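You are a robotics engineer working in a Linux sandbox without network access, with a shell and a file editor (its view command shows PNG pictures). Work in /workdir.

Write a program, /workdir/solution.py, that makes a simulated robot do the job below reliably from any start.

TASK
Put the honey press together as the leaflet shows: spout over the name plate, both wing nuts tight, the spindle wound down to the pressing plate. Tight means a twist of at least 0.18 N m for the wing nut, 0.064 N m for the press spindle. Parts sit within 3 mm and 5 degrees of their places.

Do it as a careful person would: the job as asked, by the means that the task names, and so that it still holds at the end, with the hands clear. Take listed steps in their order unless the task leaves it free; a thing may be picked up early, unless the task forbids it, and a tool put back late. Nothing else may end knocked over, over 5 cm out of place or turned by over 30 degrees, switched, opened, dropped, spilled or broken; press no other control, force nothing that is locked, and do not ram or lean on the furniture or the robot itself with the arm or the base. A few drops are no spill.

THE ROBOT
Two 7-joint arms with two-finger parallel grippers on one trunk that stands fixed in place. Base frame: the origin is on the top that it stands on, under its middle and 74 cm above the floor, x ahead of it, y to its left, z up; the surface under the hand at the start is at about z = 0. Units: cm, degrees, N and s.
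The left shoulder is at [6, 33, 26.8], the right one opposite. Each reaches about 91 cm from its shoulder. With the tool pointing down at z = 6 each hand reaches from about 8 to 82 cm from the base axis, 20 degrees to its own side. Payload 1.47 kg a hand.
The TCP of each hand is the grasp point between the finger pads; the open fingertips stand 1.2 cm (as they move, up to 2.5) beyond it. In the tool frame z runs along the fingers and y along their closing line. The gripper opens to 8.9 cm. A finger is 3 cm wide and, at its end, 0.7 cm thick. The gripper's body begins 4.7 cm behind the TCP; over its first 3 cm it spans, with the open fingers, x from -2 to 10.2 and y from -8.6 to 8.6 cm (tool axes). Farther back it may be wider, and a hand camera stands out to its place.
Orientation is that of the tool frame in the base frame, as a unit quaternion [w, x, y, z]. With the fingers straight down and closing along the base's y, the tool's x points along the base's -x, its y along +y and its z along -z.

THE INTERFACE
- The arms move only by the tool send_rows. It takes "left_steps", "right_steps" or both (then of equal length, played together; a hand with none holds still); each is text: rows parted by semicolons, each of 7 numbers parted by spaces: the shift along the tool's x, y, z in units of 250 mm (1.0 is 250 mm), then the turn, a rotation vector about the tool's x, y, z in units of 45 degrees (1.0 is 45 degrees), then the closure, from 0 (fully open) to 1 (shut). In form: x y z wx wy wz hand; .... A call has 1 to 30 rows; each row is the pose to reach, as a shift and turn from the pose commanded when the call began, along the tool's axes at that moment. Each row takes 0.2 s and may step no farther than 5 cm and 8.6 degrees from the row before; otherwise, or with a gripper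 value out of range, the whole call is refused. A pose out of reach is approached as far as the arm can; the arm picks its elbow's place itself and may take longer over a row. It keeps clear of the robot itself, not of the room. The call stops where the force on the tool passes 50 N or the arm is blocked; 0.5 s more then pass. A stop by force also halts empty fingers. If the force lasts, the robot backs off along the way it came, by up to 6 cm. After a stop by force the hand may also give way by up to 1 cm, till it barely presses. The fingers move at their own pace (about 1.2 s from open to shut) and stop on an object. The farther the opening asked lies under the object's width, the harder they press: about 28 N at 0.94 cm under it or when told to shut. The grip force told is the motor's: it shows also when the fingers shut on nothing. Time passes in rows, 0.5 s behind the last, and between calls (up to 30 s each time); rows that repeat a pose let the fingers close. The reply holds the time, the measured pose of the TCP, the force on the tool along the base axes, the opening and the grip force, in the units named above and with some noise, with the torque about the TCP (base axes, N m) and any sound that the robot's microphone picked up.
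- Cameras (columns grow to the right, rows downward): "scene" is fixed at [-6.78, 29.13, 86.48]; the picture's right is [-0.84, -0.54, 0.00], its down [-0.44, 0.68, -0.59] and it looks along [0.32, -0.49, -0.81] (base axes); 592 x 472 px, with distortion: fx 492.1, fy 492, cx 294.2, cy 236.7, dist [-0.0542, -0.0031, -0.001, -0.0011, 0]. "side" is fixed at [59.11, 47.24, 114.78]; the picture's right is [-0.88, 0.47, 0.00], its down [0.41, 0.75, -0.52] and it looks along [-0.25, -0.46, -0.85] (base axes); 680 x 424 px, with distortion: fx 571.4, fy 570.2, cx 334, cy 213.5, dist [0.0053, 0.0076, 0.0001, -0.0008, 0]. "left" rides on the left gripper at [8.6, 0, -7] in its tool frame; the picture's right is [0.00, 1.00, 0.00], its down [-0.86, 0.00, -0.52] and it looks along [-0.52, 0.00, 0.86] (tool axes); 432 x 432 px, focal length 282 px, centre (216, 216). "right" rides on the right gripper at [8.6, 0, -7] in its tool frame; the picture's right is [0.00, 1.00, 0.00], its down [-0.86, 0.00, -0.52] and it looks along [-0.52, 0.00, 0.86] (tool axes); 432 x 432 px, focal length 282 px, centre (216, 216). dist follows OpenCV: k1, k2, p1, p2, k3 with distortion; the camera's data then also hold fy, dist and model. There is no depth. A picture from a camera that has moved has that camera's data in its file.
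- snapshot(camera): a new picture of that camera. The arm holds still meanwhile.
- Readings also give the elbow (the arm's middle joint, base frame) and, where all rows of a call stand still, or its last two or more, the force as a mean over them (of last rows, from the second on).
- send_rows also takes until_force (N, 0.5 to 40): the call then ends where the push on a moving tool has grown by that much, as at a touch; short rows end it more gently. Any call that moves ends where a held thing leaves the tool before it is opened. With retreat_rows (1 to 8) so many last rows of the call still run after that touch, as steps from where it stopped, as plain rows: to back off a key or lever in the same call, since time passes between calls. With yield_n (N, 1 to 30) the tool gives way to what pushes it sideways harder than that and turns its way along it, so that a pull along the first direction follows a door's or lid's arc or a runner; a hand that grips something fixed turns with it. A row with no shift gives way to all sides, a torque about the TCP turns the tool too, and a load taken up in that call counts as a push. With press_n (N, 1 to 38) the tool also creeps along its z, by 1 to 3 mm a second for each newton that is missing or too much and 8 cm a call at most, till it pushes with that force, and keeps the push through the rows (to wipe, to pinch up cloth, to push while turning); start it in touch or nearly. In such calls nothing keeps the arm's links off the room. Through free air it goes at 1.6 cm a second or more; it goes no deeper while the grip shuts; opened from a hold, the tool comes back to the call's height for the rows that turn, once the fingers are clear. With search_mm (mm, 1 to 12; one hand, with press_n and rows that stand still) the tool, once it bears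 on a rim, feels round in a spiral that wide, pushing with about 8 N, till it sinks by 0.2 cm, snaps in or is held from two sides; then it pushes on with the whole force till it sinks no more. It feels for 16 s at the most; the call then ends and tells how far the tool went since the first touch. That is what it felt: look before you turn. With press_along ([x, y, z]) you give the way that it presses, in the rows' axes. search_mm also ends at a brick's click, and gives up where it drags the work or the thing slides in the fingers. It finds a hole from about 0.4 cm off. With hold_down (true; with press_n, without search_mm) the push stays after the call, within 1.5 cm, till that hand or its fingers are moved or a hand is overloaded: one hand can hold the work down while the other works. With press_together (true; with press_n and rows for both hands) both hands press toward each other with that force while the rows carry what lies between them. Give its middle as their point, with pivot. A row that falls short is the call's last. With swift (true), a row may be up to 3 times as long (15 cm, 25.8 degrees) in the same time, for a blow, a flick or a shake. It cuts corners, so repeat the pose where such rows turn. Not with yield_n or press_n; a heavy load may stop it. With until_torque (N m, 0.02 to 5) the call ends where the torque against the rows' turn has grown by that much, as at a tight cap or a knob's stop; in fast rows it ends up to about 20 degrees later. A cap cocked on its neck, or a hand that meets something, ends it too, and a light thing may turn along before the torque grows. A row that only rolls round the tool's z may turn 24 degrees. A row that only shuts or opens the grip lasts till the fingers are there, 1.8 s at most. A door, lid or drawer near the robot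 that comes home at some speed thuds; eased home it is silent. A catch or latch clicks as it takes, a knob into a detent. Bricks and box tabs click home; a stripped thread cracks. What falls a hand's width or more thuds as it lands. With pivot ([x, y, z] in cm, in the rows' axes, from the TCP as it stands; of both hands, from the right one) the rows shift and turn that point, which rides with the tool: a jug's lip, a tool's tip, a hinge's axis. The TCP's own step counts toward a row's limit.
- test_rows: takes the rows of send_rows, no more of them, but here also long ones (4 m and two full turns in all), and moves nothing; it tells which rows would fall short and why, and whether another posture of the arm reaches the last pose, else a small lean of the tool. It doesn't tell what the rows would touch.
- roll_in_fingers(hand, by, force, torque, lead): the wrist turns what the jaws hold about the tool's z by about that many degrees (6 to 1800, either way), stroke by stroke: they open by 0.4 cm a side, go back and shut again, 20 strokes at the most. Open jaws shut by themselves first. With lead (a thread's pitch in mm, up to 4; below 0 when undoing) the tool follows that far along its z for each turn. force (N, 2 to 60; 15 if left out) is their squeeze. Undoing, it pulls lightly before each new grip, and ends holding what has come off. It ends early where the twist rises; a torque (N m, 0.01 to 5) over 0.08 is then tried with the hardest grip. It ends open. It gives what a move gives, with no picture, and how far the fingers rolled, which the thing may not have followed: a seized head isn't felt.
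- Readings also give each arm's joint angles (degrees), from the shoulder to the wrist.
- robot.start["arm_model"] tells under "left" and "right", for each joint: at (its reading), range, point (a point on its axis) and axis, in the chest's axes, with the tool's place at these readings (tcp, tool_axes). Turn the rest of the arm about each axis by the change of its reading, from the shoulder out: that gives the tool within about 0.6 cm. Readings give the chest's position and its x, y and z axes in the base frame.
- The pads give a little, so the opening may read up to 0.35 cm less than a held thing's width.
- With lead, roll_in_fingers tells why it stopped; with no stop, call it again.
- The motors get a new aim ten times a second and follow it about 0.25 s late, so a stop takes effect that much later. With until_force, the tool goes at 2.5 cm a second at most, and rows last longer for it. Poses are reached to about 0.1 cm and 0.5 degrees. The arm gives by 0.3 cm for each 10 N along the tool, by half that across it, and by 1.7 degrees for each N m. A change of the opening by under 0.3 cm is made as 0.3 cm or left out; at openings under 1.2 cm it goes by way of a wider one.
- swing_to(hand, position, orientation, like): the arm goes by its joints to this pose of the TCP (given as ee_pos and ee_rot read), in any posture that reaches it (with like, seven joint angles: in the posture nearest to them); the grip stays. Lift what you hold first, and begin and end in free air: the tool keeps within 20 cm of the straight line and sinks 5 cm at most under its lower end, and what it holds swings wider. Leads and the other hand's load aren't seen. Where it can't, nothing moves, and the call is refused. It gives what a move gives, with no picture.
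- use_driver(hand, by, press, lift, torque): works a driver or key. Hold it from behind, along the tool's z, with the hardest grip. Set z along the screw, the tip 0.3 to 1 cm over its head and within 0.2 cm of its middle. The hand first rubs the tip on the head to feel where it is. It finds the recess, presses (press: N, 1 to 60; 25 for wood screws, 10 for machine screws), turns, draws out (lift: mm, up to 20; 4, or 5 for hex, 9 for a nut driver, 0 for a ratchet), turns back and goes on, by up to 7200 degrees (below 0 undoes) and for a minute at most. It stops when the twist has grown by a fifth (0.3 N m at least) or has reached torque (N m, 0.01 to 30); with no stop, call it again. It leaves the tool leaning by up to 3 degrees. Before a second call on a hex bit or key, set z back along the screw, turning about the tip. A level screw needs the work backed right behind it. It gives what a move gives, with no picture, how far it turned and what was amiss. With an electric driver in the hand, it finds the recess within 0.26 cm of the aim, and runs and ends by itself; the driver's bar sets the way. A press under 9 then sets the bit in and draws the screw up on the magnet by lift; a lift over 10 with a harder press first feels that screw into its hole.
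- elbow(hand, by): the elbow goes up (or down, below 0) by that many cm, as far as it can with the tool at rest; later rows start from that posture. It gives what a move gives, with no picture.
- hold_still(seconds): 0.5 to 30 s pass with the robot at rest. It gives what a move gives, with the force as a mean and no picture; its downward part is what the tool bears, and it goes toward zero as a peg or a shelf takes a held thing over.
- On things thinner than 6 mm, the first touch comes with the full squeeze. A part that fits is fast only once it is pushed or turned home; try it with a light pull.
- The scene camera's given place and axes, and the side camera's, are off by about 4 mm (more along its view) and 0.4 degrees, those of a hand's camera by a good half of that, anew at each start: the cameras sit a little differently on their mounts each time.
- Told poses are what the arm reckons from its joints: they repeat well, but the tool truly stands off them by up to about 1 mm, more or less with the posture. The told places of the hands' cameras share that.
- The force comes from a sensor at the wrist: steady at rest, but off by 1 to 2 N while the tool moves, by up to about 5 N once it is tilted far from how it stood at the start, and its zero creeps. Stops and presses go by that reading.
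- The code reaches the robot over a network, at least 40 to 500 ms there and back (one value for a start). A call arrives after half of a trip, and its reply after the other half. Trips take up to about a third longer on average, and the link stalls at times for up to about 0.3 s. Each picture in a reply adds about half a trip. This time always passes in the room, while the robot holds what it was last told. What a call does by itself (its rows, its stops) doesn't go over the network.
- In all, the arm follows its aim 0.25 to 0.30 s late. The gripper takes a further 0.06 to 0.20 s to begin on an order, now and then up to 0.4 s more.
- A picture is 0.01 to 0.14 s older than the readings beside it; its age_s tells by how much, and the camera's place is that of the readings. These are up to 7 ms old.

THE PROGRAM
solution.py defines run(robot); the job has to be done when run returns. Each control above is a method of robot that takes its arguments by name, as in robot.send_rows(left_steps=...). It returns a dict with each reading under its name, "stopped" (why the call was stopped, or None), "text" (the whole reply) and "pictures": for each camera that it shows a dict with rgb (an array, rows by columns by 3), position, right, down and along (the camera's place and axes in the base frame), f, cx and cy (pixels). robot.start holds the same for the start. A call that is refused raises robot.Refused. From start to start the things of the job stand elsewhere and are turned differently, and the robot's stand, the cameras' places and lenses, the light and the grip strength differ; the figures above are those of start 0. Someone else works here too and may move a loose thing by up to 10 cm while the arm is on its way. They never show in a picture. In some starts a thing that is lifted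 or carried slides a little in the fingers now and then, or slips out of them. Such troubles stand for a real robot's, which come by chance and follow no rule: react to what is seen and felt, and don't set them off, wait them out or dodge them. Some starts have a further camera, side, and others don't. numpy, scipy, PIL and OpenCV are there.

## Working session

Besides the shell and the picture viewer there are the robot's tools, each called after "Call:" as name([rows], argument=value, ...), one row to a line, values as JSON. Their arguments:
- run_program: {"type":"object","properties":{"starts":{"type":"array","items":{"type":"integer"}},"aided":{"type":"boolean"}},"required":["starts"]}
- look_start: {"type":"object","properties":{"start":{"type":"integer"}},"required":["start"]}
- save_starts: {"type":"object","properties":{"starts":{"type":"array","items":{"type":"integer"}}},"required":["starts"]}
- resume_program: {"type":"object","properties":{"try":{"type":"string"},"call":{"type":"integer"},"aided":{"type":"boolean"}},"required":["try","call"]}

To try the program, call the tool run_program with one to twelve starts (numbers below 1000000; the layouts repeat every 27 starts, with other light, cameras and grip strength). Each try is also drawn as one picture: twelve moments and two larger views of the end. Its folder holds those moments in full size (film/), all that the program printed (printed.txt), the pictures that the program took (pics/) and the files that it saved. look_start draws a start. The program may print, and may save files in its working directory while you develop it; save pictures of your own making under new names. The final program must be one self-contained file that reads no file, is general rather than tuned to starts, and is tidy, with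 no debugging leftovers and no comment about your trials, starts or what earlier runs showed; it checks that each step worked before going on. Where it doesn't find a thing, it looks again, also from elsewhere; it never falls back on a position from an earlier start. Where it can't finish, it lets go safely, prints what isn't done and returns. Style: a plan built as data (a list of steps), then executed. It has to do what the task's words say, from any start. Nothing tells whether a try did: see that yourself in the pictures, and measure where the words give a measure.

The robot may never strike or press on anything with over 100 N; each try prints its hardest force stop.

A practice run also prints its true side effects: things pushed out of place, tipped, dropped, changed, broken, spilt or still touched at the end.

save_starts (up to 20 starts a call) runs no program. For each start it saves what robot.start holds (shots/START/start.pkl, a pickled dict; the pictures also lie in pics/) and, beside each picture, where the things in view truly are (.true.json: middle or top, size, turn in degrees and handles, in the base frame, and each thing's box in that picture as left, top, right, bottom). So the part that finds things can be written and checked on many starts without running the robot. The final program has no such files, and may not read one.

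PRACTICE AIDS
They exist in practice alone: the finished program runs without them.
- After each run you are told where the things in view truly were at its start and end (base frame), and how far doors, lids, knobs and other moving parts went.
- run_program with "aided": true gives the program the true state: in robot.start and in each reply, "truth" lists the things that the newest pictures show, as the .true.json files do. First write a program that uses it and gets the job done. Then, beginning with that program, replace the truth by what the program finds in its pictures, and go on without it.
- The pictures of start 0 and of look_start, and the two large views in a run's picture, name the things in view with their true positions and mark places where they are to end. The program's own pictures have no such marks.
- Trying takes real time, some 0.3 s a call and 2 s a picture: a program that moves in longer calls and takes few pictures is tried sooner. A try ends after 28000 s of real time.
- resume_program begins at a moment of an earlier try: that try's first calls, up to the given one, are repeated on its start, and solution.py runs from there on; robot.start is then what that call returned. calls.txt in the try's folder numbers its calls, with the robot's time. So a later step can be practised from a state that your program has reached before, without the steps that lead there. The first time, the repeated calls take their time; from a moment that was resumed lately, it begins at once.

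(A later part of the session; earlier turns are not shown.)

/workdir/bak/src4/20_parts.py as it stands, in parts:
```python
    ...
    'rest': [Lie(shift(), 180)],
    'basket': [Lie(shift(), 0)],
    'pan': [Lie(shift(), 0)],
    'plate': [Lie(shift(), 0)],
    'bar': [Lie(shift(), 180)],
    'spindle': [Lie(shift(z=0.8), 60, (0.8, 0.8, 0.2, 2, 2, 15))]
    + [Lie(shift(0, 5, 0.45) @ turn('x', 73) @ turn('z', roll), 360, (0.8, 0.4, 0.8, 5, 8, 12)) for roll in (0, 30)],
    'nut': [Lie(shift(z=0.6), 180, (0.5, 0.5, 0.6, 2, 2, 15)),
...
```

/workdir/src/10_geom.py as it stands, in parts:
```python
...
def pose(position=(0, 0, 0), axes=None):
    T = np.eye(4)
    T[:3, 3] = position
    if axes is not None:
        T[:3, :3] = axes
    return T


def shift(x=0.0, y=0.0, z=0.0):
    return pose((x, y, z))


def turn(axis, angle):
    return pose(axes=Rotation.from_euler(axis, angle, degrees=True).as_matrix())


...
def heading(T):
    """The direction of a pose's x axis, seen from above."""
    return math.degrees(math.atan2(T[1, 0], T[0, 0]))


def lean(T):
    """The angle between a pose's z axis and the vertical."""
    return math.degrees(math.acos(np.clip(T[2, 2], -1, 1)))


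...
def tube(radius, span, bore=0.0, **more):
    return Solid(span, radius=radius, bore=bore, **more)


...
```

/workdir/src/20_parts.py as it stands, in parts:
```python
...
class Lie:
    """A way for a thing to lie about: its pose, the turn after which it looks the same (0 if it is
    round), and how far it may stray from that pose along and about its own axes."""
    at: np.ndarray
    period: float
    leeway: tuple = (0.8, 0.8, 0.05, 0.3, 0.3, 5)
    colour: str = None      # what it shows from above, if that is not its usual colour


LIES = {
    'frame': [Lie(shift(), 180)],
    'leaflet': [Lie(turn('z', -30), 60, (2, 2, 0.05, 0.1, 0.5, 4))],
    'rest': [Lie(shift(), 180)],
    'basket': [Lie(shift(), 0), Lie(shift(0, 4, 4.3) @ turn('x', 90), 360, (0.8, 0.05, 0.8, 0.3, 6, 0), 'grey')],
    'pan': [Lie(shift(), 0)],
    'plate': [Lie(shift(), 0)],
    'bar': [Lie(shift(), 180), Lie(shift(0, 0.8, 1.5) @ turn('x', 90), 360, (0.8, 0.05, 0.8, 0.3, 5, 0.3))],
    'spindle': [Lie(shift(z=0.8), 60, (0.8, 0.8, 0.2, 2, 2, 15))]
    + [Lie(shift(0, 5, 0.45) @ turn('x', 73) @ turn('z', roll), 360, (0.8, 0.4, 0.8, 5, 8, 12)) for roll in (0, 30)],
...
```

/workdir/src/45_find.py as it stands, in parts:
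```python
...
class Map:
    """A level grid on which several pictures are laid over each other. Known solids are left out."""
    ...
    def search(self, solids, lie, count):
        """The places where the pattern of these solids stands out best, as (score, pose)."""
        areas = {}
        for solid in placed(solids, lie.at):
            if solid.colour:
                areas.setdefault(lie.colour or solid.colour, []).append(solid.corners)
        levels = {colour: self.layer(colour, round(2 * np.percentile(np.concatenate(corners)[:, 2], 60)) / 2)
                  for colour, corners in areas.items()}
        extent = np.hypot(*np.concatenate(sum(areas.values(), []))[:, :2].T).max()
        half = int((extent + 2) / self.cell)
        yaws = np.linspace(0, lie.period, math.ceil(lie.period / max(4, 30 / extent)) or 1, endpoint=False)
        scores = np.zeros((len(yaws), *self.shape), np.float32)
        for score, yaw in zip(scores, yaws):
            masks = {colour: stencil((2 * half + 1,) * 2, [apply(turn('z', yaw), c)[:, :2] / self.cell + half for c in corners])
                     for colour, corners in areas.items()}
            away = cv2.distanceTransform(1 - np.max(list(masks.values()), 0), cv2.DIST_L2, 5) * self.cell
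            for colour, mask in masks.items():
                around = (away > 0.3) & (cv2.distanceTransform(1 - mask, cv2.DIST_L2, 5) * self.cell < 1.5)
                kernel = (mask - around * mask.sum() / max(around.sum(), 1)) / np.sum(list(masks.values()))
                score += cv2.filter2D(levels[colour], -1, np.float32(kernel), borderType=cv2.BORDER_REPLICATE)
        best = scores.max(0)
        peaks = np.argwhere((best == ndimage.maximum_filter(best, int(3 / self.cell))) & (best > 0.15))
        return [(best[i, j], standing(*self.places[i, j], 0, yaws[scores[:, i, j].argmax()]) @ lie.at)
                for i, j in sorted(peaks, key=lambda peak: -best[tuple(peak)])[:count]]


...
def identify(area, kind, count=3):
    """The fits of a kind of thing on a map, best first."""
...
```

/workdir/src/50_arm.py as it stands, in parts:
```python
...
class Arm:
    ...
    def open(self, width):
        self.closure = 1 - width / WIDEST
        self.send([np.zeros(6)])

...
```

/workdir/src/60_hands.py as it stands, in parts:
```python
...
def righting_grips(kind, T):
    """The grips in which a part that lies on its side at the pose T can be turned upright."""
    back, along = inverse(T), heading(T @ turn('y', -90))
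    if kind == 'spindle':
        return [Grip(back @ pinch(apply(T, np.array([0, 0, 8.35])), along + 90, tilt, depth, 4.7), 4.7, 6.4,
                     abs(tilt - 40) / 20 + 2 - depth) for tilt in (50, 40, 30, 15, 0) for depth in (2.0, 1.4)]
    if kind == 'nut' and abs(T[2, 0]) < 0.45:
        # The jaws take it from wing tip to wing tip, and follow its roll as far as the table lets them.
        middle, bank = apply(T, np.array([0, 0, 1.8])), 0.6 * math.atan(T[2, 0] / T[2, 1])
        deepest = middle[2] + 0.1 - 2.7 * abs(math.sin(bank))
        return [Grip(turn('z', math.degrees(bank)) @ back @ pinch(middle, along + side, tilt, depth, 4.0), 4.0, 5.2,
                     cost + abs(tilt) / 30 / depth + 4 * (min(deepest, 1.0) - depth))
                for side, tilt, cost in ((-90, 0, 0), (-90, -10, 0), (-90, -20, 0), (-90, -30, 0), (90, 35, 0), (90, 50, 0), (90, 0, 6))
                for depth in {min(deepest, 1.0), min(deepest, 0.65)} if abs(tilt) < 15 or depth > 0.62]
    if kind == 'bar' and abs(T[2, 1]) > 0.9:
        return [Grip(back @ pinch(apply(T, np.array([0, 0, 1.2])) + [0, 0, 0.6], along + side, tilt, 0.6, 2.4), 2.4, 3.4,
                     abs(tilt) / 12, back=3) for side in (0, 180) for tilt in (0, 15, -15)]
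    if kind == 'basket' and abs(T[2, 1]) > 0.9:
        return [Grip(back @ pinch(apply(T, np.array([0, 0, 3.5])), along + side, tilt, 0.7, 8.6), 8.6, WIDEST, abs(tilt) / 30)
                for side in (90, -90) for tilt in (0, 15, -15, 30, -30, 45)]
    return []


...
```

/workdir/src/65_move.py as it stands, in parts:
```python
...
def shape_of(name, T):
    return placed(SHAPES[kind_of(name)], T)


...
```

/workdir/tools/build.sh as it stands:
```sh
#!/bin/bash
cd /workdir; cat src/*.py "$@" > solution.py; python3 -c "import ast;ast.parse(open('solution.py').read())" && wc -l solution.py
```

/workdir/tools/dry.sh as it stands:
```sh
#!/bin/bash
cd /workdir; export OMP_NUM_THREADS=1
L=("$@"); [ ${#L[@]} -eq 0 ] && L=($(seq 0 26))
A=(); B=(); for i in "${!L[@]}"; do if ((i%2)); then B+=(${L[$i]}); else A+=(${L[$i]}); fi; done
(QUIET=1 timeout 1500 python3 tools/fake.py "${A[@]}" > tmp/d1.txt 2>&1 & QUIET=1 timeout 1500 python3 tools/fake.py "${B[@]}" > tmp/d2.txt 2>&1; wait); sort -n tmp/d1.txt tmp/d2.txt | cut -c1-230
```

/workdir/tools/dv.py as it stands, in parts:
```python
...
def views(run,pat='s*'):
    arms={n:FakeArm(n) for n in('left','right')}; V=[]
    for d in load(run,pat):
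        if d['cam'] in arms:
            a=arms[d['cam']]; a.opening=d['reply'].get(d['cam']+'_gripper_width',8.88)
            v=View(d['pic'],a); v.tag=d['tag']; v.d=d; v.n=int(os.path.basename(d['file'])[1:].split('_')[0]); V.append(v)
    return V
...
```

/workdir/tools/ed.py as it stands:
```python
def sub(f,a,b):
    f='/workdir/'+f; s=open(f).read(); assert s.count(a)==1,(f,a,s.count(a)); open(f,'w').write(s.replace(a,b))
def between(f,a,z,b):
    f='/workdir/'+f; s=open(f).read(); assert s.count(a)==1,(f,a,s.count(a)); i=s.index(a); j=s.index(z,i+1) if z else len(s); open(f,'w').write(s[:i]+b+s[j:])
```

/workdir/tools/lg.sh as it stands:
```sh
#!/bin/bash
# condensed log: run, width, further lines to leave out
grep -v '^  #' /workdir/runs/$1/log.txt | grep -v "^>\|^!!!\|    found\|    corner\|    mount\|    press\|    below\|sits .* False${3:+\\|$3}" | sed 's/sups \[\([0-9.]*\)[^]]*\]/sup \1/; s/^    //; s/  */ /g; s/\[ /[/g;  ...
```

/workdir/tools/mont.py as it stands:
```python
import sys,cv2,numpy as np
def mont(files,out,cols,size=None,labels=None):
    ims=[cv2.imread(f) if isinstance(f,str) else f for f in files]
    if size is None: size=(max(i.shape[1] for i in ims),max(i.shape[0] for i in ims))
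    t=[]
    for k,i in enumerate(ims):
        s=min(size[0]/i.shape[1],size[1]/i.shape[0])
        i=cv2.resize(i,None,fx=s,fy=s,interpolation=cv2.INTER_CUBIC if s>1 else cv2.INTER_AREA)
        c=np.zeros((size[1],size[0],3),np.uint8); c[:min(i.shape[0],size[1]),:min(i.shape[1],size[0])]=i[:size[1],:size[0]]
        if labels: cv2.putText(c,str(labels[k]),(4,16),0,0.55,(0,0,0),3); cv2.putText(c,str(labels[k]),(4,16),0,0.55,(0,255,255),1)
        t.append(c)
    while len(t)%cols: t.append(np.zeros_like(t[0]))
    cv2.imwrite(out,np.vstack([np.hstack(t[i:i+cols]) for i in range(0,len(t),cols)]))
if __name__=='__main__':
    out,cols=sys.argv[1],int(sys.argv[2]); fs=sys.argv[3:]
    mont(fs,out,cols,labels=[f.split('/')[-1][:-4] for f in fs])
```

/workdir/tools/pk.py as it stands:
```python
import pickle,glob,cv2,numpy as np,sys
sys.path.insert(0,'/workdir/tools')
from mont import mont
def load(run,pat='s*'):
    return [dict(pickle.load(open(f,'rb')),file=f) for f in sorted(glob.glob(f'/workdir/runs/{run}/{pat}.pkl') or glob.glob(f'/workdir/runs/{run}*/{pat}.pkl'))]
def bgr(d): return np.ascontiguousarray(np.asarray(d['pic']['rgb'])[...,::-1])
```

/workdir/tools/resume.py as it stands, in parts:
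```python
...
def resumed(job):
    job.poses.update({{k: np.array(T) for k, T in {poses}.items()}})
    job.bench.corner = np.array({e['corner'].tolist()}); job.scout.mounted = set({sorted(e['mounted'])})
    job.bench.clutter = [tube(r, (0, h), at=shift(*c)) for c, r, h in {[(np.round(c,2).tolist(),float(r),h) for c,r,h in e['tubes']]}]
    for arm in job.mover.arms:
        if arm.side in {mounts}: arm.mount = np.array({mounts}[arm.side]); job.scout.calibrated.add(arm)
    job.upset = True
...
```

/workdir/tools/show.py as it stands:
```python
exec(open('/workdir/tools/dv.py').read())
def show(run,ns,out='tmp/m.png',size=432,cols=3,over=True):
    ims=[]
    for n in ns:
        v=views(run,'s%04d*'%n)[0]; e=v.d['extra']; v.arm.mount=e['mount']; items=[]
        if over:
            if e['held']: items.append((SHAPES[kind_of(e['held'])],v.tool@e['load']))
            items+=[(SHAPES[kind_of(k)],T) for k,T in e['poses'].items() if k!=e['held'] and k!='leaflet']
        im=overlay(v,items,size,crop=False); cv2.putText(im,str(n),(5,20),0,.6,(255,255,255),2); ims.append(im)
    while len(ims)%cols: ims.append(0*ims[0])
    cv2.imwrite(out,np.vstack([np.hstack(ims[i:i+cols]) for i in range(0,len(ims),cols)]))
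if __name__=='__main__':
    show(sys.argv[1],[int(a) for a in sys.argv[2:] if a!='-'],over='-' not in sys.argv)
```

```bash
cd /workdir; tools/lg.sh 022_start14 200; grep -n "STOP\|^!" runs/022_start14/log.txt | cut -c1-220
```

```text
inspected bar [40.3 -2.27 1.5] h-96.2 l90.1 r-0 sup 0.60 n384 err[-0.79 0.05 -0.] dh-0.2
errand bar 6 spot right tilt 0 w2.4 q [22. -4. 21. 119. 2. 65. -42.] lift 2 to [37.44 -1.66 1.12] h-66.2 l49.0 r0
refit bar [40.31 -2.25 1.5] h-96.1 l90.0 r-0 sup 0.67 n117 d[-0.02 -0. -0. -0.06 0.01 -0.03] err[-0.79 0.07 -0.] dh-0.1
refit bar [40.34 -2.26 1.56] h-96.2 l90.0 r-0 sup 0.63 n196 d[0.01 0.06 -0.04 -0.02 -0.01 -0.08] err[-0.75 0.06 0.06] dh-0.2
!! run_errand: something is in the way of the right hand
inspected bar [40.13 -2.23 1.52] h-96.1 l90.0 r-0 sup 0.66 n351 err[-0.86 -0.01 0.02] dh-0.1
errand bar 6 spot right tilt 0 w2.4 q [46. -4. -3. 119. -0. 65. 139.] lift 3 to [37.27 -1.62 1.12] h-66.1 l49.0 r0
refit bar [40.07 -2.21 1.52] h-96.2 l90.0 r-0 sup 0.67 n125 d[-0.01 0.01 0.06 -0.03 -0.06 0.01] err[-0.92 0.01 0.02] dh-0.2
refit bar [40.13 -2.29 1.56] h-96.2 l90.0 r0 sup 0.62 n198 d[0.07 0.04 -0.07 -0.03 -0.01 0.14] err[-0.86 -0.06 0.06] dh-0.2
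!! run_errand: something is in the way of the right hand
inspected bar [38.54 -2.04 1.55] h83.9 l90.1 r0 sup 0.67 n401 err[-2.36 0.19 0.05] dh-0.1
errand bar 6 spot right tilt 15 w2.4 q [49. 6. -2. 106. -9. 81. -35.] lift 2 to [35.3 -2.01 1.12] h83.9 l49.0 r0
refit bar [38.6 -2.03 1.55] h83.9 l90.1 r0 sup 0.70 n111 d[0.02 -0. 0.06 -0.01 0.03 0.01] err[-2.29 0.2 0.05] dh-0.1
refit bar [38.59 -2.03 1.58] h83.9 l90.2 r0 sup 0.70 n195 d[-0.01 0.02 -0.01 0.09 0.03 0.11] err[-2.3 0.19 0.08] dh-0.1
inspected bar [33.9 -1.74 -0.] h84.0 l0.0 sup 0.67 n398 err[-0. -0.04 -0.] dh-0.0
errand bar 24 seat right tilt 0 w3.0 q [66. -10. -16. 126. -3. 64. -33.]
refit bar [33.95 -1.78 0.02] h83.9 l0.0 sup 0.69 n147 d[-0.04 -0.06 0.02 -0. 0.02 -0.01] err[0.05 -0.08 0.02] dh-0.1
refit bar [33.96 -1.78 0.05] h83.9 l0.1 sup 0.66 n253 d[0.01 -0.01 0.04 -0.02 -0.1 -0.] err[0.06 -0.08 0.05] dh-0.1
in hand bar [33.85 -1.77 20.86] h83.9 l0.1 sup 0.62 n284 d [-0.11 0.02 0.11 -0.26 0.34 0.06] err[0.05 -0.07 -0.04] dh-0.1
in hand bar [27.96 -25.56 20.59] h89.9 l0.4 sup 0.62 n279 d [-0.07 0.02 0.46 -0.09 0.29 0.14] err[-0.06 -0.06 -0.01] dh-0.1
in hand bar [27.97 -25.54 16.55] h89.9 l0.0 sup 0.62 n284 d [-0.06 0.03 0.46 -0.05 0.28 0.14] err[0.07 -0.04 -0.05] dh-0.1
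inspected bar [27.96 -25.52 13.5] h89.7 l0.1 sup 0.64 n390 err[-0.04 -0.02 -0.] dh-0.3
sits bar True
73:  #60 t539 send_rows r {'until_force': 6} p[39.28, -2.19, 5.19] F[0.4, 0.7, 1.3] T[-0.11, -0.04, 0.02] w3.39 g0  STOP stopped in row 3 (right hand): the force on the tool changed by as much as   q[23.4, 15.1, 19.1, 13
74:!!! take: something is in the way of the right hand
75:!! run_errand: something is in the way of the right hand
149:  #121 t630 send_rows r {'until_force': 6} p[38.99, -2.13, 5.26] F[0.1, 0.5, 0.8] T[-0.02, -0.06, 0.04] w3.39 g0  STOP stopped in row 3 (right hand): the force on the tool changed by as much as   q[52.0, 13.8, -8.7, 
150:!!! take: something is in the way of the right hand
151:!! run_errand: something is in the way of the right hand
230:  #186 t726 send_rows r {'until_force': 6} p[34.31, -2.39, 6.83] F[0.2, 0.6, 0.2] T[-0.04, 0.04, -0.08] w0.00 g17  STOP stopped in row 1 (right hand): the held thing left the tool; the commanded   q[73.9, 12.6, -8.8,
284:  #229 t789 send_rows r {'until_force': 4} p[27.98, -25.59, 16.59] F[0.2, 0.7, -2.3] T[-0.06, 0.06, 0.02] w3.01 g21  STOP stopped in row 25 (right hand): the force on the tool changed by as much as  q[42.7, -51.8, -2
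```

View /workdir/runs/022_start14/film.png

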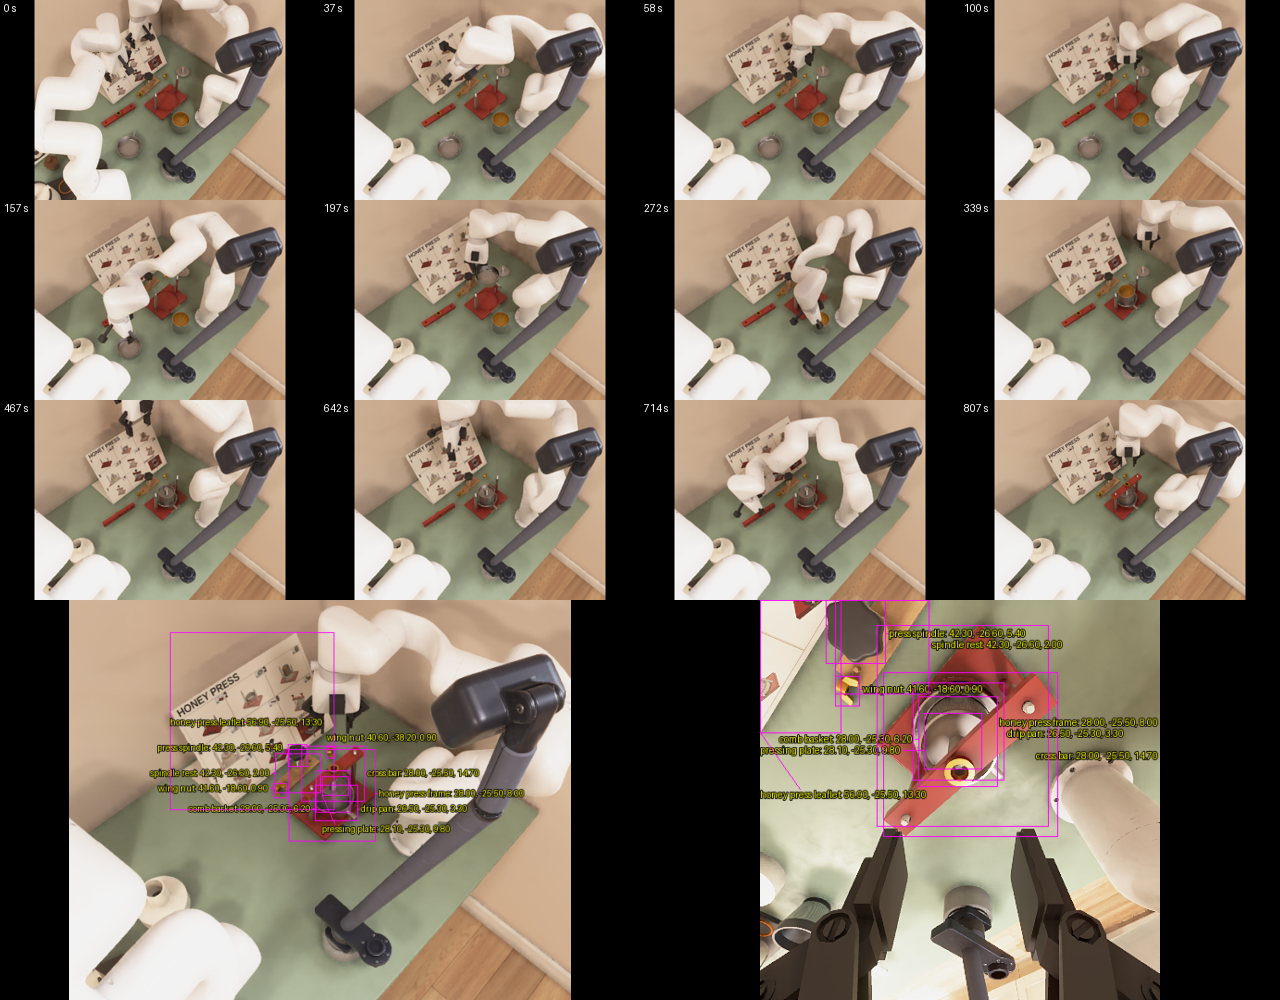

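```bash
cd /workdir; cat > tmp/e.py <<'EOF'
exec(open('/workdir/tools/ed.py').read())
P='src/20_parts.py'
sub(P,"""    'basket': [Lie(shift(), 0), Lie(shift(0, 4, 4.3) @ turn('x', 90), 360, (0.8, 0.05, 0.8, 0.3, 6, 0), 'grey')],
""","""    'basket': [Lie(shift(), 0)]
    + [Lie(turn('z', a) @ shift(0, 4, 4.3) @ turn('x', 90), 180, (0.8, 0.05, 0.8, 0.3, 6, 0), 'grey') for a in (0, 180)],
""")
sub(P,"""    'bar': [Lie(shift(), 180), Lie(shift(0, 0.8, 1.5) @ turn('x', 90), 360, (0.8, 0.05, 0.8, 0.3, 5, 0.3))],
""","""    'bar': [Lie(shift(), 180)]
    + [Lie(turn('z', a) @ shift(0, 0.8, 1.5) @ turn('x', 90), 180, (0.8, 0.05, 0.8, 0.3, 5, 0.3)) for a in (0, 180)],
""")
sub(P,"""its pose, the turn after which it looks the same (0 if it is
    round), and how far""","""its pose, the angle through which that is turned in a search (0 if
    it is round), and how far""")
EOF
python3 tmp/e.py; ls runs/014_start1/*.pkl | xargs -n1 basename | tr '\n' ' '; python3 - <<'EOF'
import pickle,glob
for f in sorted(glob.glob('/workdir/runs/014_start1/s02[0-3]*.pkl'))[:3]:
    d=pickle.load(open(f,'rb')); print(f,d['extra'].keys(),d['extra'].get('mounted'),d['extra']['held'])
EOF
grep -n "^  #\(19[5-9]\|20[0-9]\|21[0-2]\) " runs/014_start1/log.txt | cut -c1-170
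```

```text
s0009_survey.pkl s0014_survey.pkl s0019_survey.pkl s0024_survey.pkl s0029_survey.pkl s0034_survey.pkl s0039_calibrate.pkl s0044_calibrate.pkl s0049_calibrate.pkl s0054_calibrate.pkl s0059_name_plate.pkl s0065_inspect.pkl s0071_inspect.pkl s0082_survey.pkl s0087_survey.pkl s0092_survey.pkl s0097_survey.pkl s0102_survey.pkl s0107_survey.pkl s0112_inspect.pkl s0118_inspect.pkl s0124_inspect.pkl s0130_inspect.pkl s0136_inspect.pkl s0142_inspect.pkl s0148_take.pkl s0151_take.pkl s0162_take.pkl s0166_line_up.pkl s0171_line_up.pkl s0179_check.pkl s0185_check.pkl s0191_take.pkl s0194_take.pkl s0210_survey.pkl s0215_survey.pkl s0220_survey.pkl s0225_survey.pkl s0230_survey.pkl s0235_survey.pkl s0245_survey.pkl s0251_survey.pkl s0256_survey.pkl s0261_survey.pkl s0266_survey.pkl s0271_survey.pkl s0281_survey.pkl s0287_survey.pkl s0292_survey.pkl s0297_survey.pkl s0302_survey.pkl s0307_survey.pkl s0317_survey.pkl s0323_survey.pkl s0328_survey.pkl s0333_survey.pkl s0338_survey.pkl s0343_survey.pkl /workdir/runs/014_start1/s0210_survey.pkl dict_keys(['poses', 'mount', 'held', 'load', 'corner', 'mounted']) {'pan'} None
/workdir/runs/014_start1/s0215_survey.pkl dict_keys(['poses', 'mount', 'held', 'load', 'corner', 'mounted']) {'pan'} None
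/workdir/runs/014_start1/s0220_survey.pkl dict_keys(['poses', 'mount', 'held', 'load', 'corner', 'mounted']) {'pan'} None
231:  #195 t293 send_rows r {'until_force': 6} p[21.08, -28.26, 11.7] F[0.3, -0.4, -0.4] T[0.07, 0.06, -0.02] w2.59 g0   
232:  #196 t294 send_rows r  p[21.08, -28.29, 11.69] F[0.3, -0.2, -0.2] T[0.07, 0.05, -0.01] w2.59 g0   
233:  #197 t296 send_rows r {'until_force': 6} p[21.08, -28.3, 8.53] F[0.3, -0.2, -0.1] T[0.07, 0.04, 0.0] w2.59 g0   
234:  #198 t297 send_rows r  p[21.09, -28.34, 8.52] F[0.2, -0.5, -0.2] T[-0.14, -0.01, 0.02] w0.63 g24   
235:  #199 t298 hold_still r {'seconds': 0.5} p[21.09, -28.33, 8.52] F[0.2, -0.9, -0.2] T[-0.15, -0.01, 0.01] w0.63 g24   
236:  #200 t301 send_rows r  p[21.19, -28.38, 29.18] F[0.3, -0.3, -0.2] T[0.07, 0.05, 0.0] w0.00 g19  STOP stopped in row 11 (right hand): the held thing left the tool; t
240:  #201 t302 hold_still r {'seconds': 0.5} p[21.19, -28.38, 29.17] F[0.4, -0.1, -0.2] T[0.05, 0.07, 0.0] w0.00 g20   
241:  #202 t304 send_rows r  p[21.19, -28.38, 29.17] F[0.3, -0.3, -0.2] T[0.07, 0.06, 0.0] w2.59 g0   
242:  #203 t305 hold_still r {'seconds': 0.5} p[21.19, -28.38, 29.17] F[0.4, -0.2, -0.1] T[0.06, 0.06, 0.0] w2.59 g0   
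243:  #204 t306 send_rows l  p[39.07, 38.8, 47.81] F[-0.2, 0.5, 0.0] T[-0.07, -0.03, -0.01] w8.89 g0   
245:  #205 t308 send_rows r  p[21.19, -28.38, 29.16] F[0.4, -0.2, -0.2] T[0.06, 0.06, 0.0] w8.89 g0   
246:  #206 t310 swing_to r  p[42.91, -32.16, 42.14] F[0.3, -0.2, -0.3] T[0.04, 0.07, 0.02] w8.89 g0 dq 0.2  
247:  #207 t311 send_rows r  p[42.89, -32.14, 42.12] F[0.4, -0.2, -0.6] T[0.05, 0.09, 0.01] w8.89 g0   
248:  #208 t312 send_rows r  p[42.89, -32.11, 42.11] F[0.6, -0.2, -0.6] T[0.04, 0.12, 0.02] w8.89 g0   
249:  #209 t313 hold_still r {'seconds': 0.5} p[42.89, -32.12, 42.11] F[0.4, -0.2, -0.5] T[0.04, 0.09, 0.02] w8.89 g0   
250:  #211 t320 swing_to r  p[42.69, 1.28, 42.12] F[0.5, -0.6, -0.6] T[0.1, 0.09, 0.0] w8.89 g0 dq 1.3  
251:  #212 t320 send_rows r  p[42.68, 1.43, 42.1] F[0.6, -0.4, -0.5] T[0.08, 0.12, 0.02] w8.89 g0   
```

```bash
cd /workdir; sed -i "s/for c,r,h in e\['tubes'\]\]/for c,r,h in e.get('tubes',[])]/" tools/resume.py; python3 tools/resume.py 014_start1 210 5 5 && tools/build.sh dev/aid.py dev/trace.py dev/resume.py
```

```text
['pan'] None {'right': [-0.1638, -0.0665, -0.2963, -0.0306, 0.1045, 0.0482]}
2213 solution.py
```

Call:
resume_program(try="014_start1", call=209, aided=true)

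```text
start 1: the program ran to its end; ended at 1001 s after 503 calls; force stops 0; side effects: none; picture: runs/023_start1/film.png
truly, at the start (base frame, cm): drip pan middle [29.4, 21.9, 1.5], turned -161.0 degrees; comb basket middle [17.5, -26.3, 4.0], turned 115.0 degrees; pressing plate middle [36.5, -39.2, 2.4], turned -166.0 degrees; cross bar middle [44.4, 10.2, 1.2], turned -88.0 degrees; wing nut middle [31.7, 8.8, 0.9], turned 45.0 degrees; wing nut middle [44.2, -28.7, 1.9], turned 172.0 degrees; press spindle middle [44.9, -23.8, 5.4], turned 82.0 degrees; honey press leaflet middle [60.8, 0.0, 13.3], turned -90.0 degrees; honey press frame middle [33.0, -10.5, 8.0], turned -90.0 degrees; spindle rest middle [44.9, -23.8, 2.0], turned -98.0 degrees; feed lid middle [41.5, 39.0, 5.0], turned 90.0 degrees; cone strainer middle [27.0, 39.5, 4.0], turned -90.0 degrees
truly, at the end (base frame, cm): drip pan middle [31.6, -10.5, 3.3], turned -91.0 degrees; comb basket middle [31.1, -43.7, 4.3], turned 24.0 degrees; pressing plate middle [37.4, -39.2, 2.4], turned -164.0 degrees; cross bar middle [44.4, 10.2, 1.2], turned -88.0 degrees; wing nut middle [31.7, 8.8, 0.9], turned 45.0 degrees; wing nut middle [44.2, -28.7, 1.9], turned 172.0 degrees; press spindle middle [44.9, -23.8, 5.4], turned 82.0 degrees; feed lid middle [41.5, 39.0, 5.0], turned 90.0 degrees; honey press leaflet middle [60.8, 0.0, 13.3], turned -90.0 degrees; juicer auger middle [45.5, 52.0, 4.1], turned -90.0 degrees; juicer leaflet middle [61.9, 64.5, 13.3], turned -90.0 degrees; cone strainer middle [27.0, 39.5, 4.0], turned -90.0 degrees
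stand the basket in the pan: the basket is no longer where it was
stand the basket in the pan: the basket is no longer where it was
stand the basket in the pan: the basket is no longer where it was
stand the basket in the pan: the basket is no longer where it was
stand the basket in the pan: the basket is no longer where it was
stand the basket in the pan: the basket is no longer where it was
stand the basket in the pan: the basket is no longer where it was
stand the basket in the pan: the basket is no longer where it was
stand the basket in the pan: the basket is no longer where it was
stand the basket in the pan: the basket is no longer where it was
Not done: stand the basket in the pan
calls 503 cpu 76
```

```bash
cd /workdir; grep "found basket\|inspect\|corner" runs/023_start1/log.txt | head -24 | cut -c1-200; ls runs/023_start1/*.pkl | xargs -n1 basename | head -20 | tr '\n' ' '; python3 tools/show.py 023_start1 $(ls runs/023_start1/*.pkl | xargs -n1 basename | head -9 | cut -c2-5 | sed 's/^0*//')
```

```text
    found basket [ 35.9  -14.23   4.29] h-135.2 l90.1 r-0 sup 0.29 n236
    corner [ 72.4 -48. ] clutter [(array([56.2, 47.3]), 4.7), (array([61. , 47.3]), 4.7), (array([41. , 37.7]), 4.7), (array([39.4, 42.5]), 3.7), (array([45.8, 38.5]), 3.6)]
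>>>>> inspect ['basket']
!!!!! inspect: the basket is no longer where it was
!!!! inspect: the basket is no longer where it was
    found basket [29.88 -8.62  4.3 ] h49.6 l90.0 r0 sup 0.29 n205
    corner [ 72.4 -48. ] clutter [(array([39.8, 39.7]), 4.5), (array([67.8, 47.3]), 4.5), (array([55.8, 46.9]), 4.3), (array([ 31.8, -44.7]), 3.5), (array([45.8, 37.7]), 3.3), (array([41.8, 44.1]), 3.
>>>>> inspect ['basket']
!!!!! inspect: the basket is no longer where it was
!!!! inspect: the basket is no longer where it was
    found basket [30.66 37.04  4.3 ] h-134.0 l90.0 r0 sup 0.37 n39
    corner [ 72.4 -48. ] clutter [(array([40.2, 38.1]), 4.9), (array([45.4, 38.9]), 3.8), (array([39.4, 43.3]), 3.6), (array([45.8, 42.9]), 3.0)]
>>>>> inspect ['basket']
!!!!! inspect: the basket is no longer where it was
!!!! inspect: the basket is no longer where it was
    found basket [49.43 46.36  4.3 ] h91.5 l90.0 r0 sup 0.41 n16
    corner [ 72.4 -48. ] clutter [(array([39.4, 39.3]), 4.6), (array([43.8, 37.7]), 3.5), (array([ 32.6, -44.7]), 3.3), (array([47. , 39.7]), 3.1), (array([41. , 43.7]), 3.0), (array([69.4, 45.3]), 3.
>>>>> inspect ['basket']
!!!!! inspect: the basket is no longer where it was
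!!!! inspect: the basket is no longer where it was
    found basket [ 35.29 -42.34   4.3 ] h-62.8 l90.0 r-0 sup 0.32 n106
    corner [ 72.4 -48. ] clutter [(array([56.2, 47.3]), 4.7), (array([39.4, 39.3]), 4.5), (array([61. , 46.9]), 4.1), (array([43.8, 37.7]), 3.5), (array([40.2, 43.7]), 3.3), (array([47. , 40.1]), 3.1)
>>>>> inspect ['basket']
!!!!! inspect: the basket is no longer where it was
s0008_survey.pkl s0014_survey.pkl s0019_survey.pkl s0024_survey.pkl s0029_survey.pkl s0034_survey.pkl s0039_inspect.pkl s0045_inspect.pkl s0055_survey.pkl s0061_survey.pkl s0066_survey.pkl s0071_survey.pkl s0077_survey.pkl s0082_survey.pkl s0087_inspect.pkl s0093_inspect.pkl s0102_survey.pkl s0108_survey.pkl s0113_survey.pkl s0118_survey.pkl xargs: basename: terminated by signal 13
xargs: basename: terminated by signal 13
```

View /workdir/tmp/m.png

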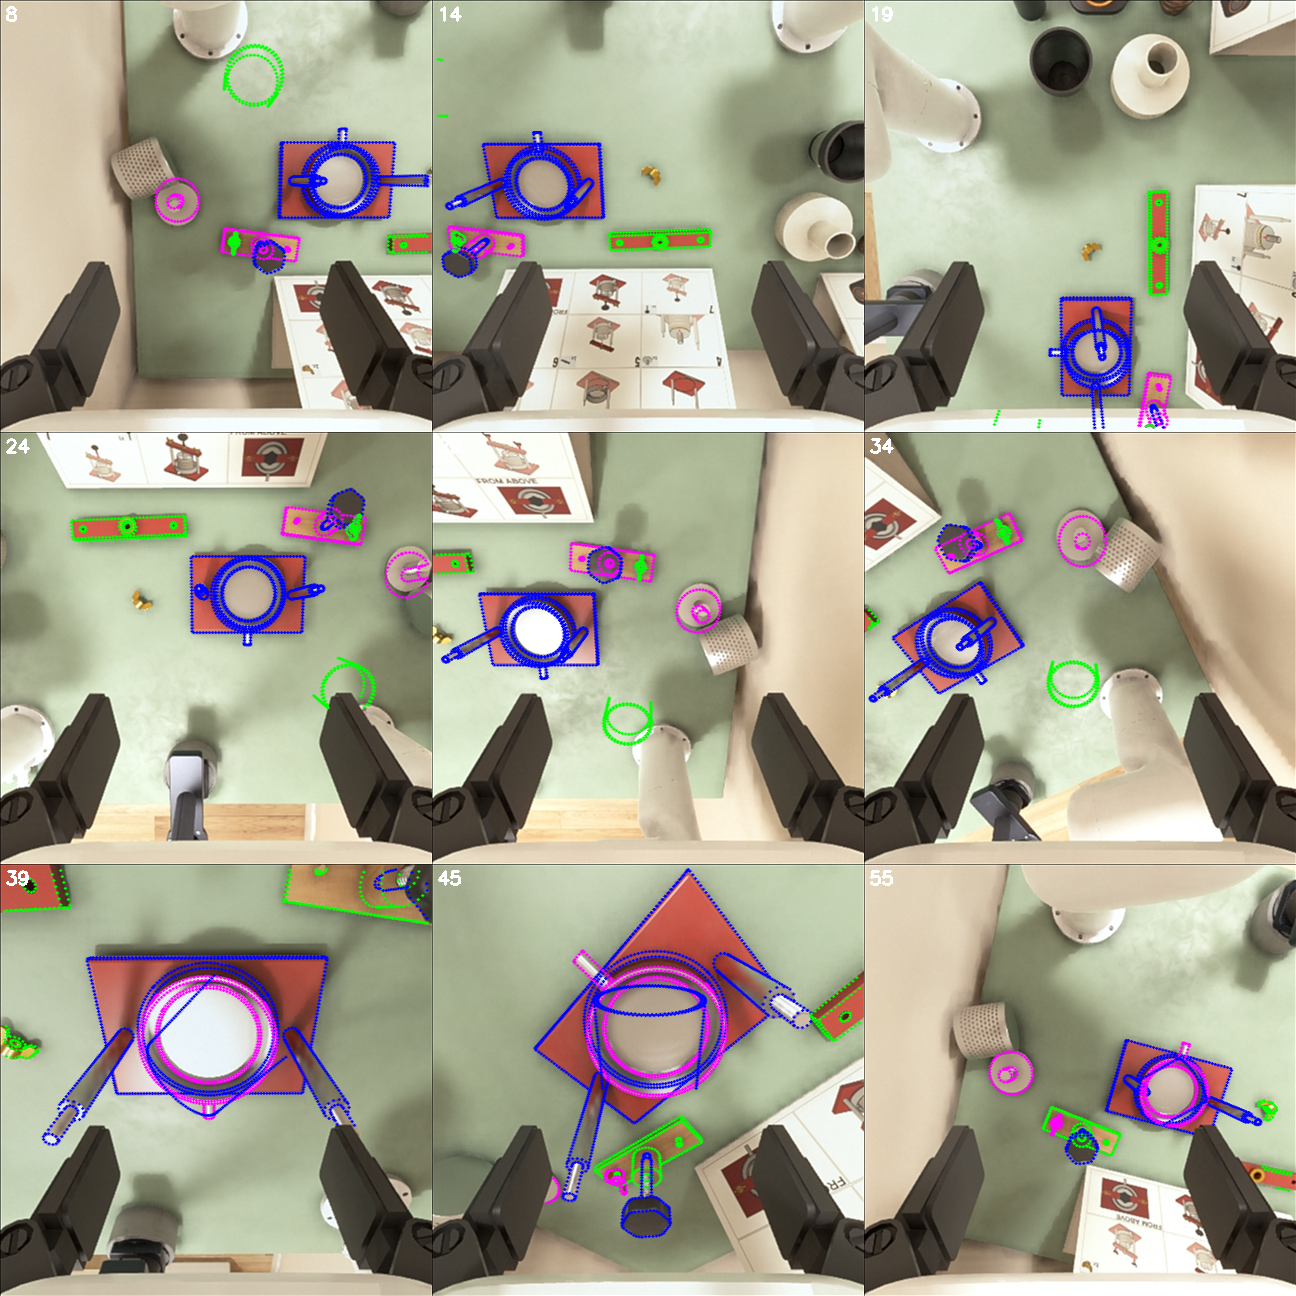

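```bash
cd /workdir; cat tools/slips.py; for r in 015 016 017 018 019 020 021; do python3 tools/slips.py $r; done 2>&1 | cut -c1-200
```

```text
# carries per run: (duration, how it ended) from the call log
import re,glob,sys
for f in sorted(sum((glob.glob(f'/workdir/runs/{p}*/log.txt') for p in sys.argv[1:]),[])):
    out=[];t0=None;name='?';prev=None
    for l in open(f):
        m=re.search(r"> (take|wind) \['(.*?)'",l)
        if m: name=m[2][:3] if m[1]=='take' else None
        m=re.match(r'  #(\d+) t(\d+) (\w+) (\w) .*?p\[(.*?)\].* w([\d.]+) g(\d+)',l)
        if not m or not name: continue
        n,t,z,w,g=int(m[1]),int(m[2]),float(m[5].split(',')[2]),float(m[6]),int(m[7])
        if t0 is None:
            if g>15 and w>.1 and 'left the tool' not in l and not prev: t0=t;z0=z;side=m[4];k=0
            prev=g>5
        elif m[4]==side:
            k+=1
            if 'left the tool' in l or (w<.05 and g>5): out.append(f'[{name} SLIP t{t-t0} c{k} dz{z-z0:.0f} #{n}]'); t0=None; prev=True
            elif g<5: out.append(f'{name}{t-t0}'); t0=None; prev=False
    print(f.split('/')[-2],' '.join(out))
015_start1 
015_start11 
015_start2 [? SLIP t40 c2 dz2 #279]
015_start28 [? SLIP t242 c4 dz3 #440]
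015_start38 
015_start8 [? SLIP t23 c1 dz2 #255]
016_start1 pan26 bas25 pla25 bar24
016_start11 pan28 [bas SLIP t3 c2 dz14 #182] bas27 [pla SLIP t6 c4 dz21 #303] pla24 bar21
016_start2 pan27 bas25 pla31 bar25
016_start8 pan27 bas26 pla29 bar27
017_start1 pan24 bas25 pla43 bar25 nut24 nut10 nut11 nut11 nut9 nut10 nut12 nut26 nut8 nut11 nut24 nut9 nut11 nut22 nut30 nut10 nut11 nut10 nut11 nut11 nut10 nut10 nut10 nut12 nut11 nut10 nut10 nut22 
017_start11 pan24 pan24 bas25 [pla SLIP t4 c2 dz21 #301] pla25 [bar SLIP t3 c2 dz9 #417] bar25 nut116 nut26 nut7 nut11 nut11 nut12 nut11 nut12 nut11 nut13 nut10 nut11 nut11 nut11 nut22 nut27 nut22 nut
017_start12 
017_start16 pan28 bas28 pla29 [bar SLIP t2 c2 dz8 #292] bar37 nut21 nut20 nut21 nut22 [nut SLIP t18 c7 dz7 #612] nut22 [nut SLIP t3 c2 dz10 #712] nut20 nut22 nut23 nut21 nut21 nut20 nut20 nut23
017_start8 pan29 bas29 pla28 bar28 nut25 nut30 nut11 nut12 nut10 nut10 nut11 nut12 nut11 nut9 nut9 nut11 nut11 nut11 nut21 nut34 nut12 nut12 nut13 nut12 nut11 nut10 nut11 nut9 nut12 nut9 nut8 nut10 nu
018_start0 
018_start11 nut25
018_start2 [nut SLIP t3 c2 dz10 #87] nut21
018_start6 nut23
019_start0 nut25 nut22 nut21 nut33
019_start11 [nut SLIP t12 c5 dz21 #95] [nut SLIP t9 c4 dz21 #160]
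019_start2 [nut SLIP t19 c6 dz3 #92] nut21
019_start6 nut24 nut20 nut20 nut30 nut23 nut20 nut21 nut31
020_start0 nut21 [nut SLIP t1 c1 dz-0 #122] nut24 nut31 nut23 nut27 nut31
020_start11 nut26 nut5 [nut SLIP t10 c5 dz22 #260] nut22 [nut SLIP t9 c5 dz21 #365]
020_start16 nut22 nut21 [nut SLIP t3 c2 dz14 #171] nut22 nut28 nut21 nut22 nut28
020_start2 nut22 nut23 nut25 nut22 nut22 nut23 nut26
020_start29 nut21 nut25 nut34 nut24 [nut SLIP t4 c2 dz20 #250] nut25 nut30
020_start38 nut26 nut5 [nut SLIP t8 c4 dz22 #258] [nut SLIP t11 c5 dz17 #326]
021_start10 pan27 bas24 pla26 bar22 nut10 nut25 nut11 nut11 nut11 nut10 nut10 nut11 nut11 nut8 nut11 nut12 nut8 nut26 nut4
021_start13 nut18 pan25 bas27 [pla SLIP t3 c2 dz10 #270] pla30 bar22 nut9 [nut SLIP t2 c2 dz2 #487] nut12 nut28 nut11 nut10 nut10 nut8 nut11 nut12 nut10 nut12 nut9 nut8 nut11 nut22 nut8
021_start14 pan28 bas27 pla31 [bar SLIP t3 c2 dz12 #297] bar4
021_start15 pan29 bas27 pla28 bar26 nut10 nut29 nut13 nut11 nut11 nut11 nut11 nut10 nut9 nut11 nut10 nut12 nut13 nut28 nut10 nut18 nut10 nut11 nut28 nut11 nut12 nut12 nut10 nut9 nut12 nut11 nut8 nut11
021_start17 pan28 bas31 pla28 bar27 [nut SLIP t5 c3 dz3 #350] nut31 nut8 nut13 nut13 nut8 nut30 nut11 nut11 nut13 nut12 nut12 nut12 nut9 nut33 nut10 nut12 nut29 nut13 nut10 nut9 nut12 nut12 nut9 nut11
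021_start18 pan35 [bas SLIP t4 c2 dz11 #187] bas35 pla34 bar33 nut11 nut8 nut11 nut8 nut9 nut12 nut8 nut12 nut11 nut11 nut34 nut15 nut9 nut12 nut13 nut13 nut11 nut10 nut9 nut10 nut12 nut13 nut12 nut29
021_start19 pan30 bas34 pla34 bar28 nut33 nut11 nut12 nut12 nut11 nut12 nut13 nut12 nut14 nut8 nut10 nut10 nut10 nut26 nut13 nut28 nut17 nut11 nut12 nut9 nut11 nut12 nut11 nut10 nut12 nut12 nut11 nut3
021_start3 pan42 pan39 bas35 pla48 bar29 nut20 nut34 nut14 nut12 nut14 nut34 nut10 nut13 nut10 nut13 nut12 nut13 nut13 nut38 nut12 nut33 nut11 nut13 nut11 nut9 nut13 nut14 nut36 nut14 nut10 nut12 nut1
021_start4 pan28 bas24 pla29 bar26 nut10 nut29 nut8 nut12 nut11 nut8 nut11 nut11 nut11 nut11 nut9 nut11 nut10 nut11 nut24 nut12 nut10 nut25 nut9 nut9 nut11 nut8 nut9 nut8 nut11 nut10 nut11 nut11 nut11
021_start5 [pan SLIP t4 c2 dz20 #128] [pan SLIP t3 c2 dz9 #192] pan31 bas29 pla29 bar28 nut5 nut29 nut13 nut12 nut10 nut12 nut11 nut11 nut12 nut10 nut12 nut11 nut8 nut32 nut14 nut13 nut33 nut12 nut12 
021_start7 pan31 bas24 pla29 bar24 nut12 nut27 nut12 nut11 nut8 nut12 nut11 nut12 nut10 nut11 nut11 nut11 nut10 nut31 nut26 nut7 nut11 nut11 nut10 nut11 nut11 nut10 nut11 nut11 nut10 nut9 nut10 nut27 
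021_start9 pan28 bas28 pla27 bar24 nut11 [nut SLIP t3 c2 dz10 #371] nut10 nut11 nut30 nut13 nut12 nut12 nut12 nut11 nut8 nut10 nut27 nut10 nut12 nut10 nut28 nut11 nut10
```

```bash
cd /workdir; cat > tmp/t.py <<'EOF'
exec(open('/workdir/tools/dv.py').read())
V=views('023_start1','s*survey')
for k in (0,1,2):
    W=V[6*k:6*k+6]; e=W[-1].d['extra']
    for v in W: v.arm.mount=e['mount']
    known=[s for n in ('frame','pan','leaflet','rest') for s in shape_of(n,e['poses'][n])]+[tube(6.8,(0,2),at=shift(6,-33)),tube(5,(0,22),at=shift(6,-33))]
    for col in ('grey','other'):
        area=Map(W,(1,-47.5),(72,52),0.4,known)
        for l in LIES['basket'][1:]: l.colour=col
        print(col,[(f.pose[:2,3].round(0).tolist(),round(lean(f.pose)),round(heading(f.pose)),round(float(f.score),2),round(float(f.support),2),f.count) for f in identify(area,'basket',4)[:5]])
EOF
python3 tmp/t.py
```

```text
grey [([55.0, 41.0], 90, 179, 0.55, 0.37, 29), ([71.0, 32.0], 90, 4, 0.62, 0.29, 29), ([36.0, -14.0], 90, -135, 0.52, 0.29, 236), ([30.0, -8.0], 90, 47, 0.52, 0.27, 224), ([54.0, 49.0], 90, 8, 0.55, 0.18, 87)]
other [([35.0, -42.0], 90, -65, 0.49, 0.35, 112), ([12.0, -36.0], 90, -132, 0.55, 0.3, 48), ([27.0, -46.0], 90, 107, 0.49, 0.32, 249), ([59.0, -18.0], 90, -96, 0.49, 0.29, 298), ([5.0, -1.0], 90, -92, 0.54, 0.26, 69)]
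grey [([57.0, 45.0], 90, 92, 0.5, 0.42, 16), ([71.0, 32.0], 90, 6, 0.47, 0.35, 30), ([25.0, 36.0], 90, 148, 0.5, 0.32, 64), ([30.0, -9.0], 90, 50, 0.5, 0.29, 205), ([29.0, 44.0], 90, -29, 0.5, 0.28, 146)]
other [([14.0, -31.0], 90, -59, 0.52, 0.27, 52), ([32.0, 57.0], 90, 4, 0.58, 0.24, 125), ([-3.0, -0.0], 90, 96, 0.58, 0.24, 184), ([5.0, -0.0], 90, -87, 0.58, 0.23, 66), ([6.0, -36.0], 90, 121, 0.52, 0.23, 190)]
grey [([31.0, 37.0], 90, -134, 0.45, 0.37, 39), ([7.0, 29.0], 90, 154, 0.52, 0.32, 20), ([30.0, -12.0], 90, 109, 0.51, 0.32, 168), ([37.0, -10.0], 90, -73, 0.51, 0.31, 200), ([11.0, 36.0], 90, -22, 0.52, 0.26, 67)]
other [([6.0, -0.0], 90, -89, 0.49, 0.32, 47), ([6.0, -1.0], 90, -94, 0.51, 0.3, 47), ([34.0, -9.0], 90, 0, 0.47, 0.27, 257), ([34.0, -17.0], 90, -173, 0.47, 0.25, 234), ([5.0, -34.0], 90, 119, 0.54, 0.21, 155)]
```

```bash
cd /workdir; cat > tmp/e.py <<'EOF'
exec(open('/workdir/tools/ed.py').read())
P='src/20_parts.py'; H='src/60_hands.py'
sub(P,"""    'basket': [Lie(shift(), 0)]
    + [Lie(turn('z', a) @ shift(0, 4, 4.3) @ turn('x', 90), 180, (0.8, 0.05, 0.8, 0.3, 6, 0), 'grey') for a in (0, 180)],
""","""    'basket': [Lie(shift(), 0)],
""")
sub(P,"""    colour: str = None      # what it shows from above, if that is not its usual colour
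""","")
sub('src/45_find.py',"lie.colour or solid.colour","solid.colour")
between(H,"    if kind == 'basket' and abs(T[2, 1]) > 0.9:","    return []","")
EOF
python3 tmp/e.py; tools/dry.sh 13 14 15 17 18 19 20 21 22 23 25 26
```

```text
13 58s calls 453 swings 42 gap 1.5(he postsr226) c18+11 n1R29(w3.9) >90/24cm/up20 c13+13 n2R0 >90/5cm/up2 | c6+0 pnR14 c8+0 btR14 c3+0 peR0 c3+0 brR0 c5+5 n1R11 >30/7cm/up2 c3+0 n1R0 c7+5 n2R11 >30/13cm/up2 c3+0 n2R0 c1+0 seR0
14 50s calls 435 swings 47 gap 0.9(ame plater78) | c7+0 pnR14 c11+0 btR14 c3+0 peR0 c2+0 brR0 c6+9 n1R15(w1.2) >90/16cm/up2 c5+5 n1R11 >30/1cm/up2 c3+0 n1R0 c6+5 n2R10 >30/7cm/up2 c3+0 n2R0 c1+0 seR1
15 123s calls 433 swings 43 gap 3.1(wing nutr313) c10+12 n1R14(w3.9) >90/28cm/up6 | c4+0 pnR14 c7+0 btR15 c2+0 peR0 c2+0 brR0 c4+5 n1R11 >30/1cm/up2 c3+0 n1R0 c6+5 n2R10 >30/9cm/up2 c2+0 n2R0 c1+0 seR0
17 32s calls 428 swings 37 gap 2.2(he postsr181) | c8+0 pnR14 c9+0 btR14 c1+0 peR0 c2+0 brR0 c5+9 n1R15(w2.2) >91/6cm/up2 c4+5 n1R10 >30/1cm/up2 c2+0 n1R0 c8+5 n2R35 >30/16cm/up2 c3+0 n2R0 c1+0 seR0
18 65s calls 419 swings 60 gap 1.2( the panr135) c11+2 n1L0 >30/15cm/up2 | c5+0 pnR14 c2+0 btR0 c4+0 peR14 c3+0 brR0 c2+0 n1R0 c15+5 n2R0 >30/28cm/up20 c9+0 n2R14 c5+0 seR14
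19 39s calls 387 swings 35 gap 2.5(he postsr211) c17+2 n2R49 >20/26cm/up6 | c5+0 pnL14 c7+0 btR15 c2+0 peR0 c2+0 brR0 c7+0 n1R15 c2+0 n2R0 c1+0 seR0
20 55s calls 388 swings 53 gap 2.5(e basketr154) c7+8 n1R15(w2.2) >90/22cm/up2 | c5+0 pnR14 c7+0 btR15 c1+0 peR0 c2+0 brR0 c3+5 n1L10 >30/1cm/up2 c5+0 n1R15 c10+5 n2L10 >20/15cm/up2 c2+0 n2R0 c14+0 FAIL start the spindle in the ba
21 56s calls 442 swings 63 gap 2.1(hin reachr50) | c5+0 pnR15 c9+0 btR14 c2+0 peR0 c2+0 brR0 c14+10 n1R0 >90/22cm/up2 c5+5 n1R11 >30/1cm/up2 c3+0 n1R0 c8+5 n2R29 >30/12cm/up2 c3+0 n2R0 c1+0 seR0
22 129s calls 433 swings 38 gap 2.0( the panr134) c12+13 n2R0(w1.2) >90/11cm/up2 | c5+0 pnL15 c4+0 btR0 c2+0 peR0 c2+0 brR0 c6+5 n1R10 >30/10cm/up2 c3+0 n1R0 c7+5 n2R11 >30/13cm/up2 c2+0 n2R0 c1+0 seR0
23 43s calls 430 swings 44 gap 1.9(wing nutr311) | c6+0 pnR15 c7+9 btR14(w0.5) >0/3cm/up2 c9+0 btR14 c2+0 peR0 c2+0 brR0 c6+5 n1R29 >10/7cm/up2 c3+0 n1R0 c8+5 n2R10 >30/1cm/up2 c2+0 n2R0 c1+0 seR0
25 35s calls 430 swings 35 gap 1.3(wing nutr245) c11+9 n1R0 >90/10cm/up2 | c4+0 pnR15 c4+0 btR0 c2+0 peR0 c2+0 brR0 c4+5 n1R11 >30/1cm/up2 c2+0 n1R0 c5+5 n2R30 >10/5cm/up2 c3+0 n2R0 c3+0 seR29
26 77s calls 408 swings 38 gap 1.6(e basketr173) c22+5 n1R9 >30/10cm/up20 | c5+0 pnR14 c3+0 btR0 c3+0 peR0 c2+0 brR0 c6+0 n1R14 c5+5 n2R9 >30/3cm/up2 c2+0 n2R0 c1+0 seR0
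```

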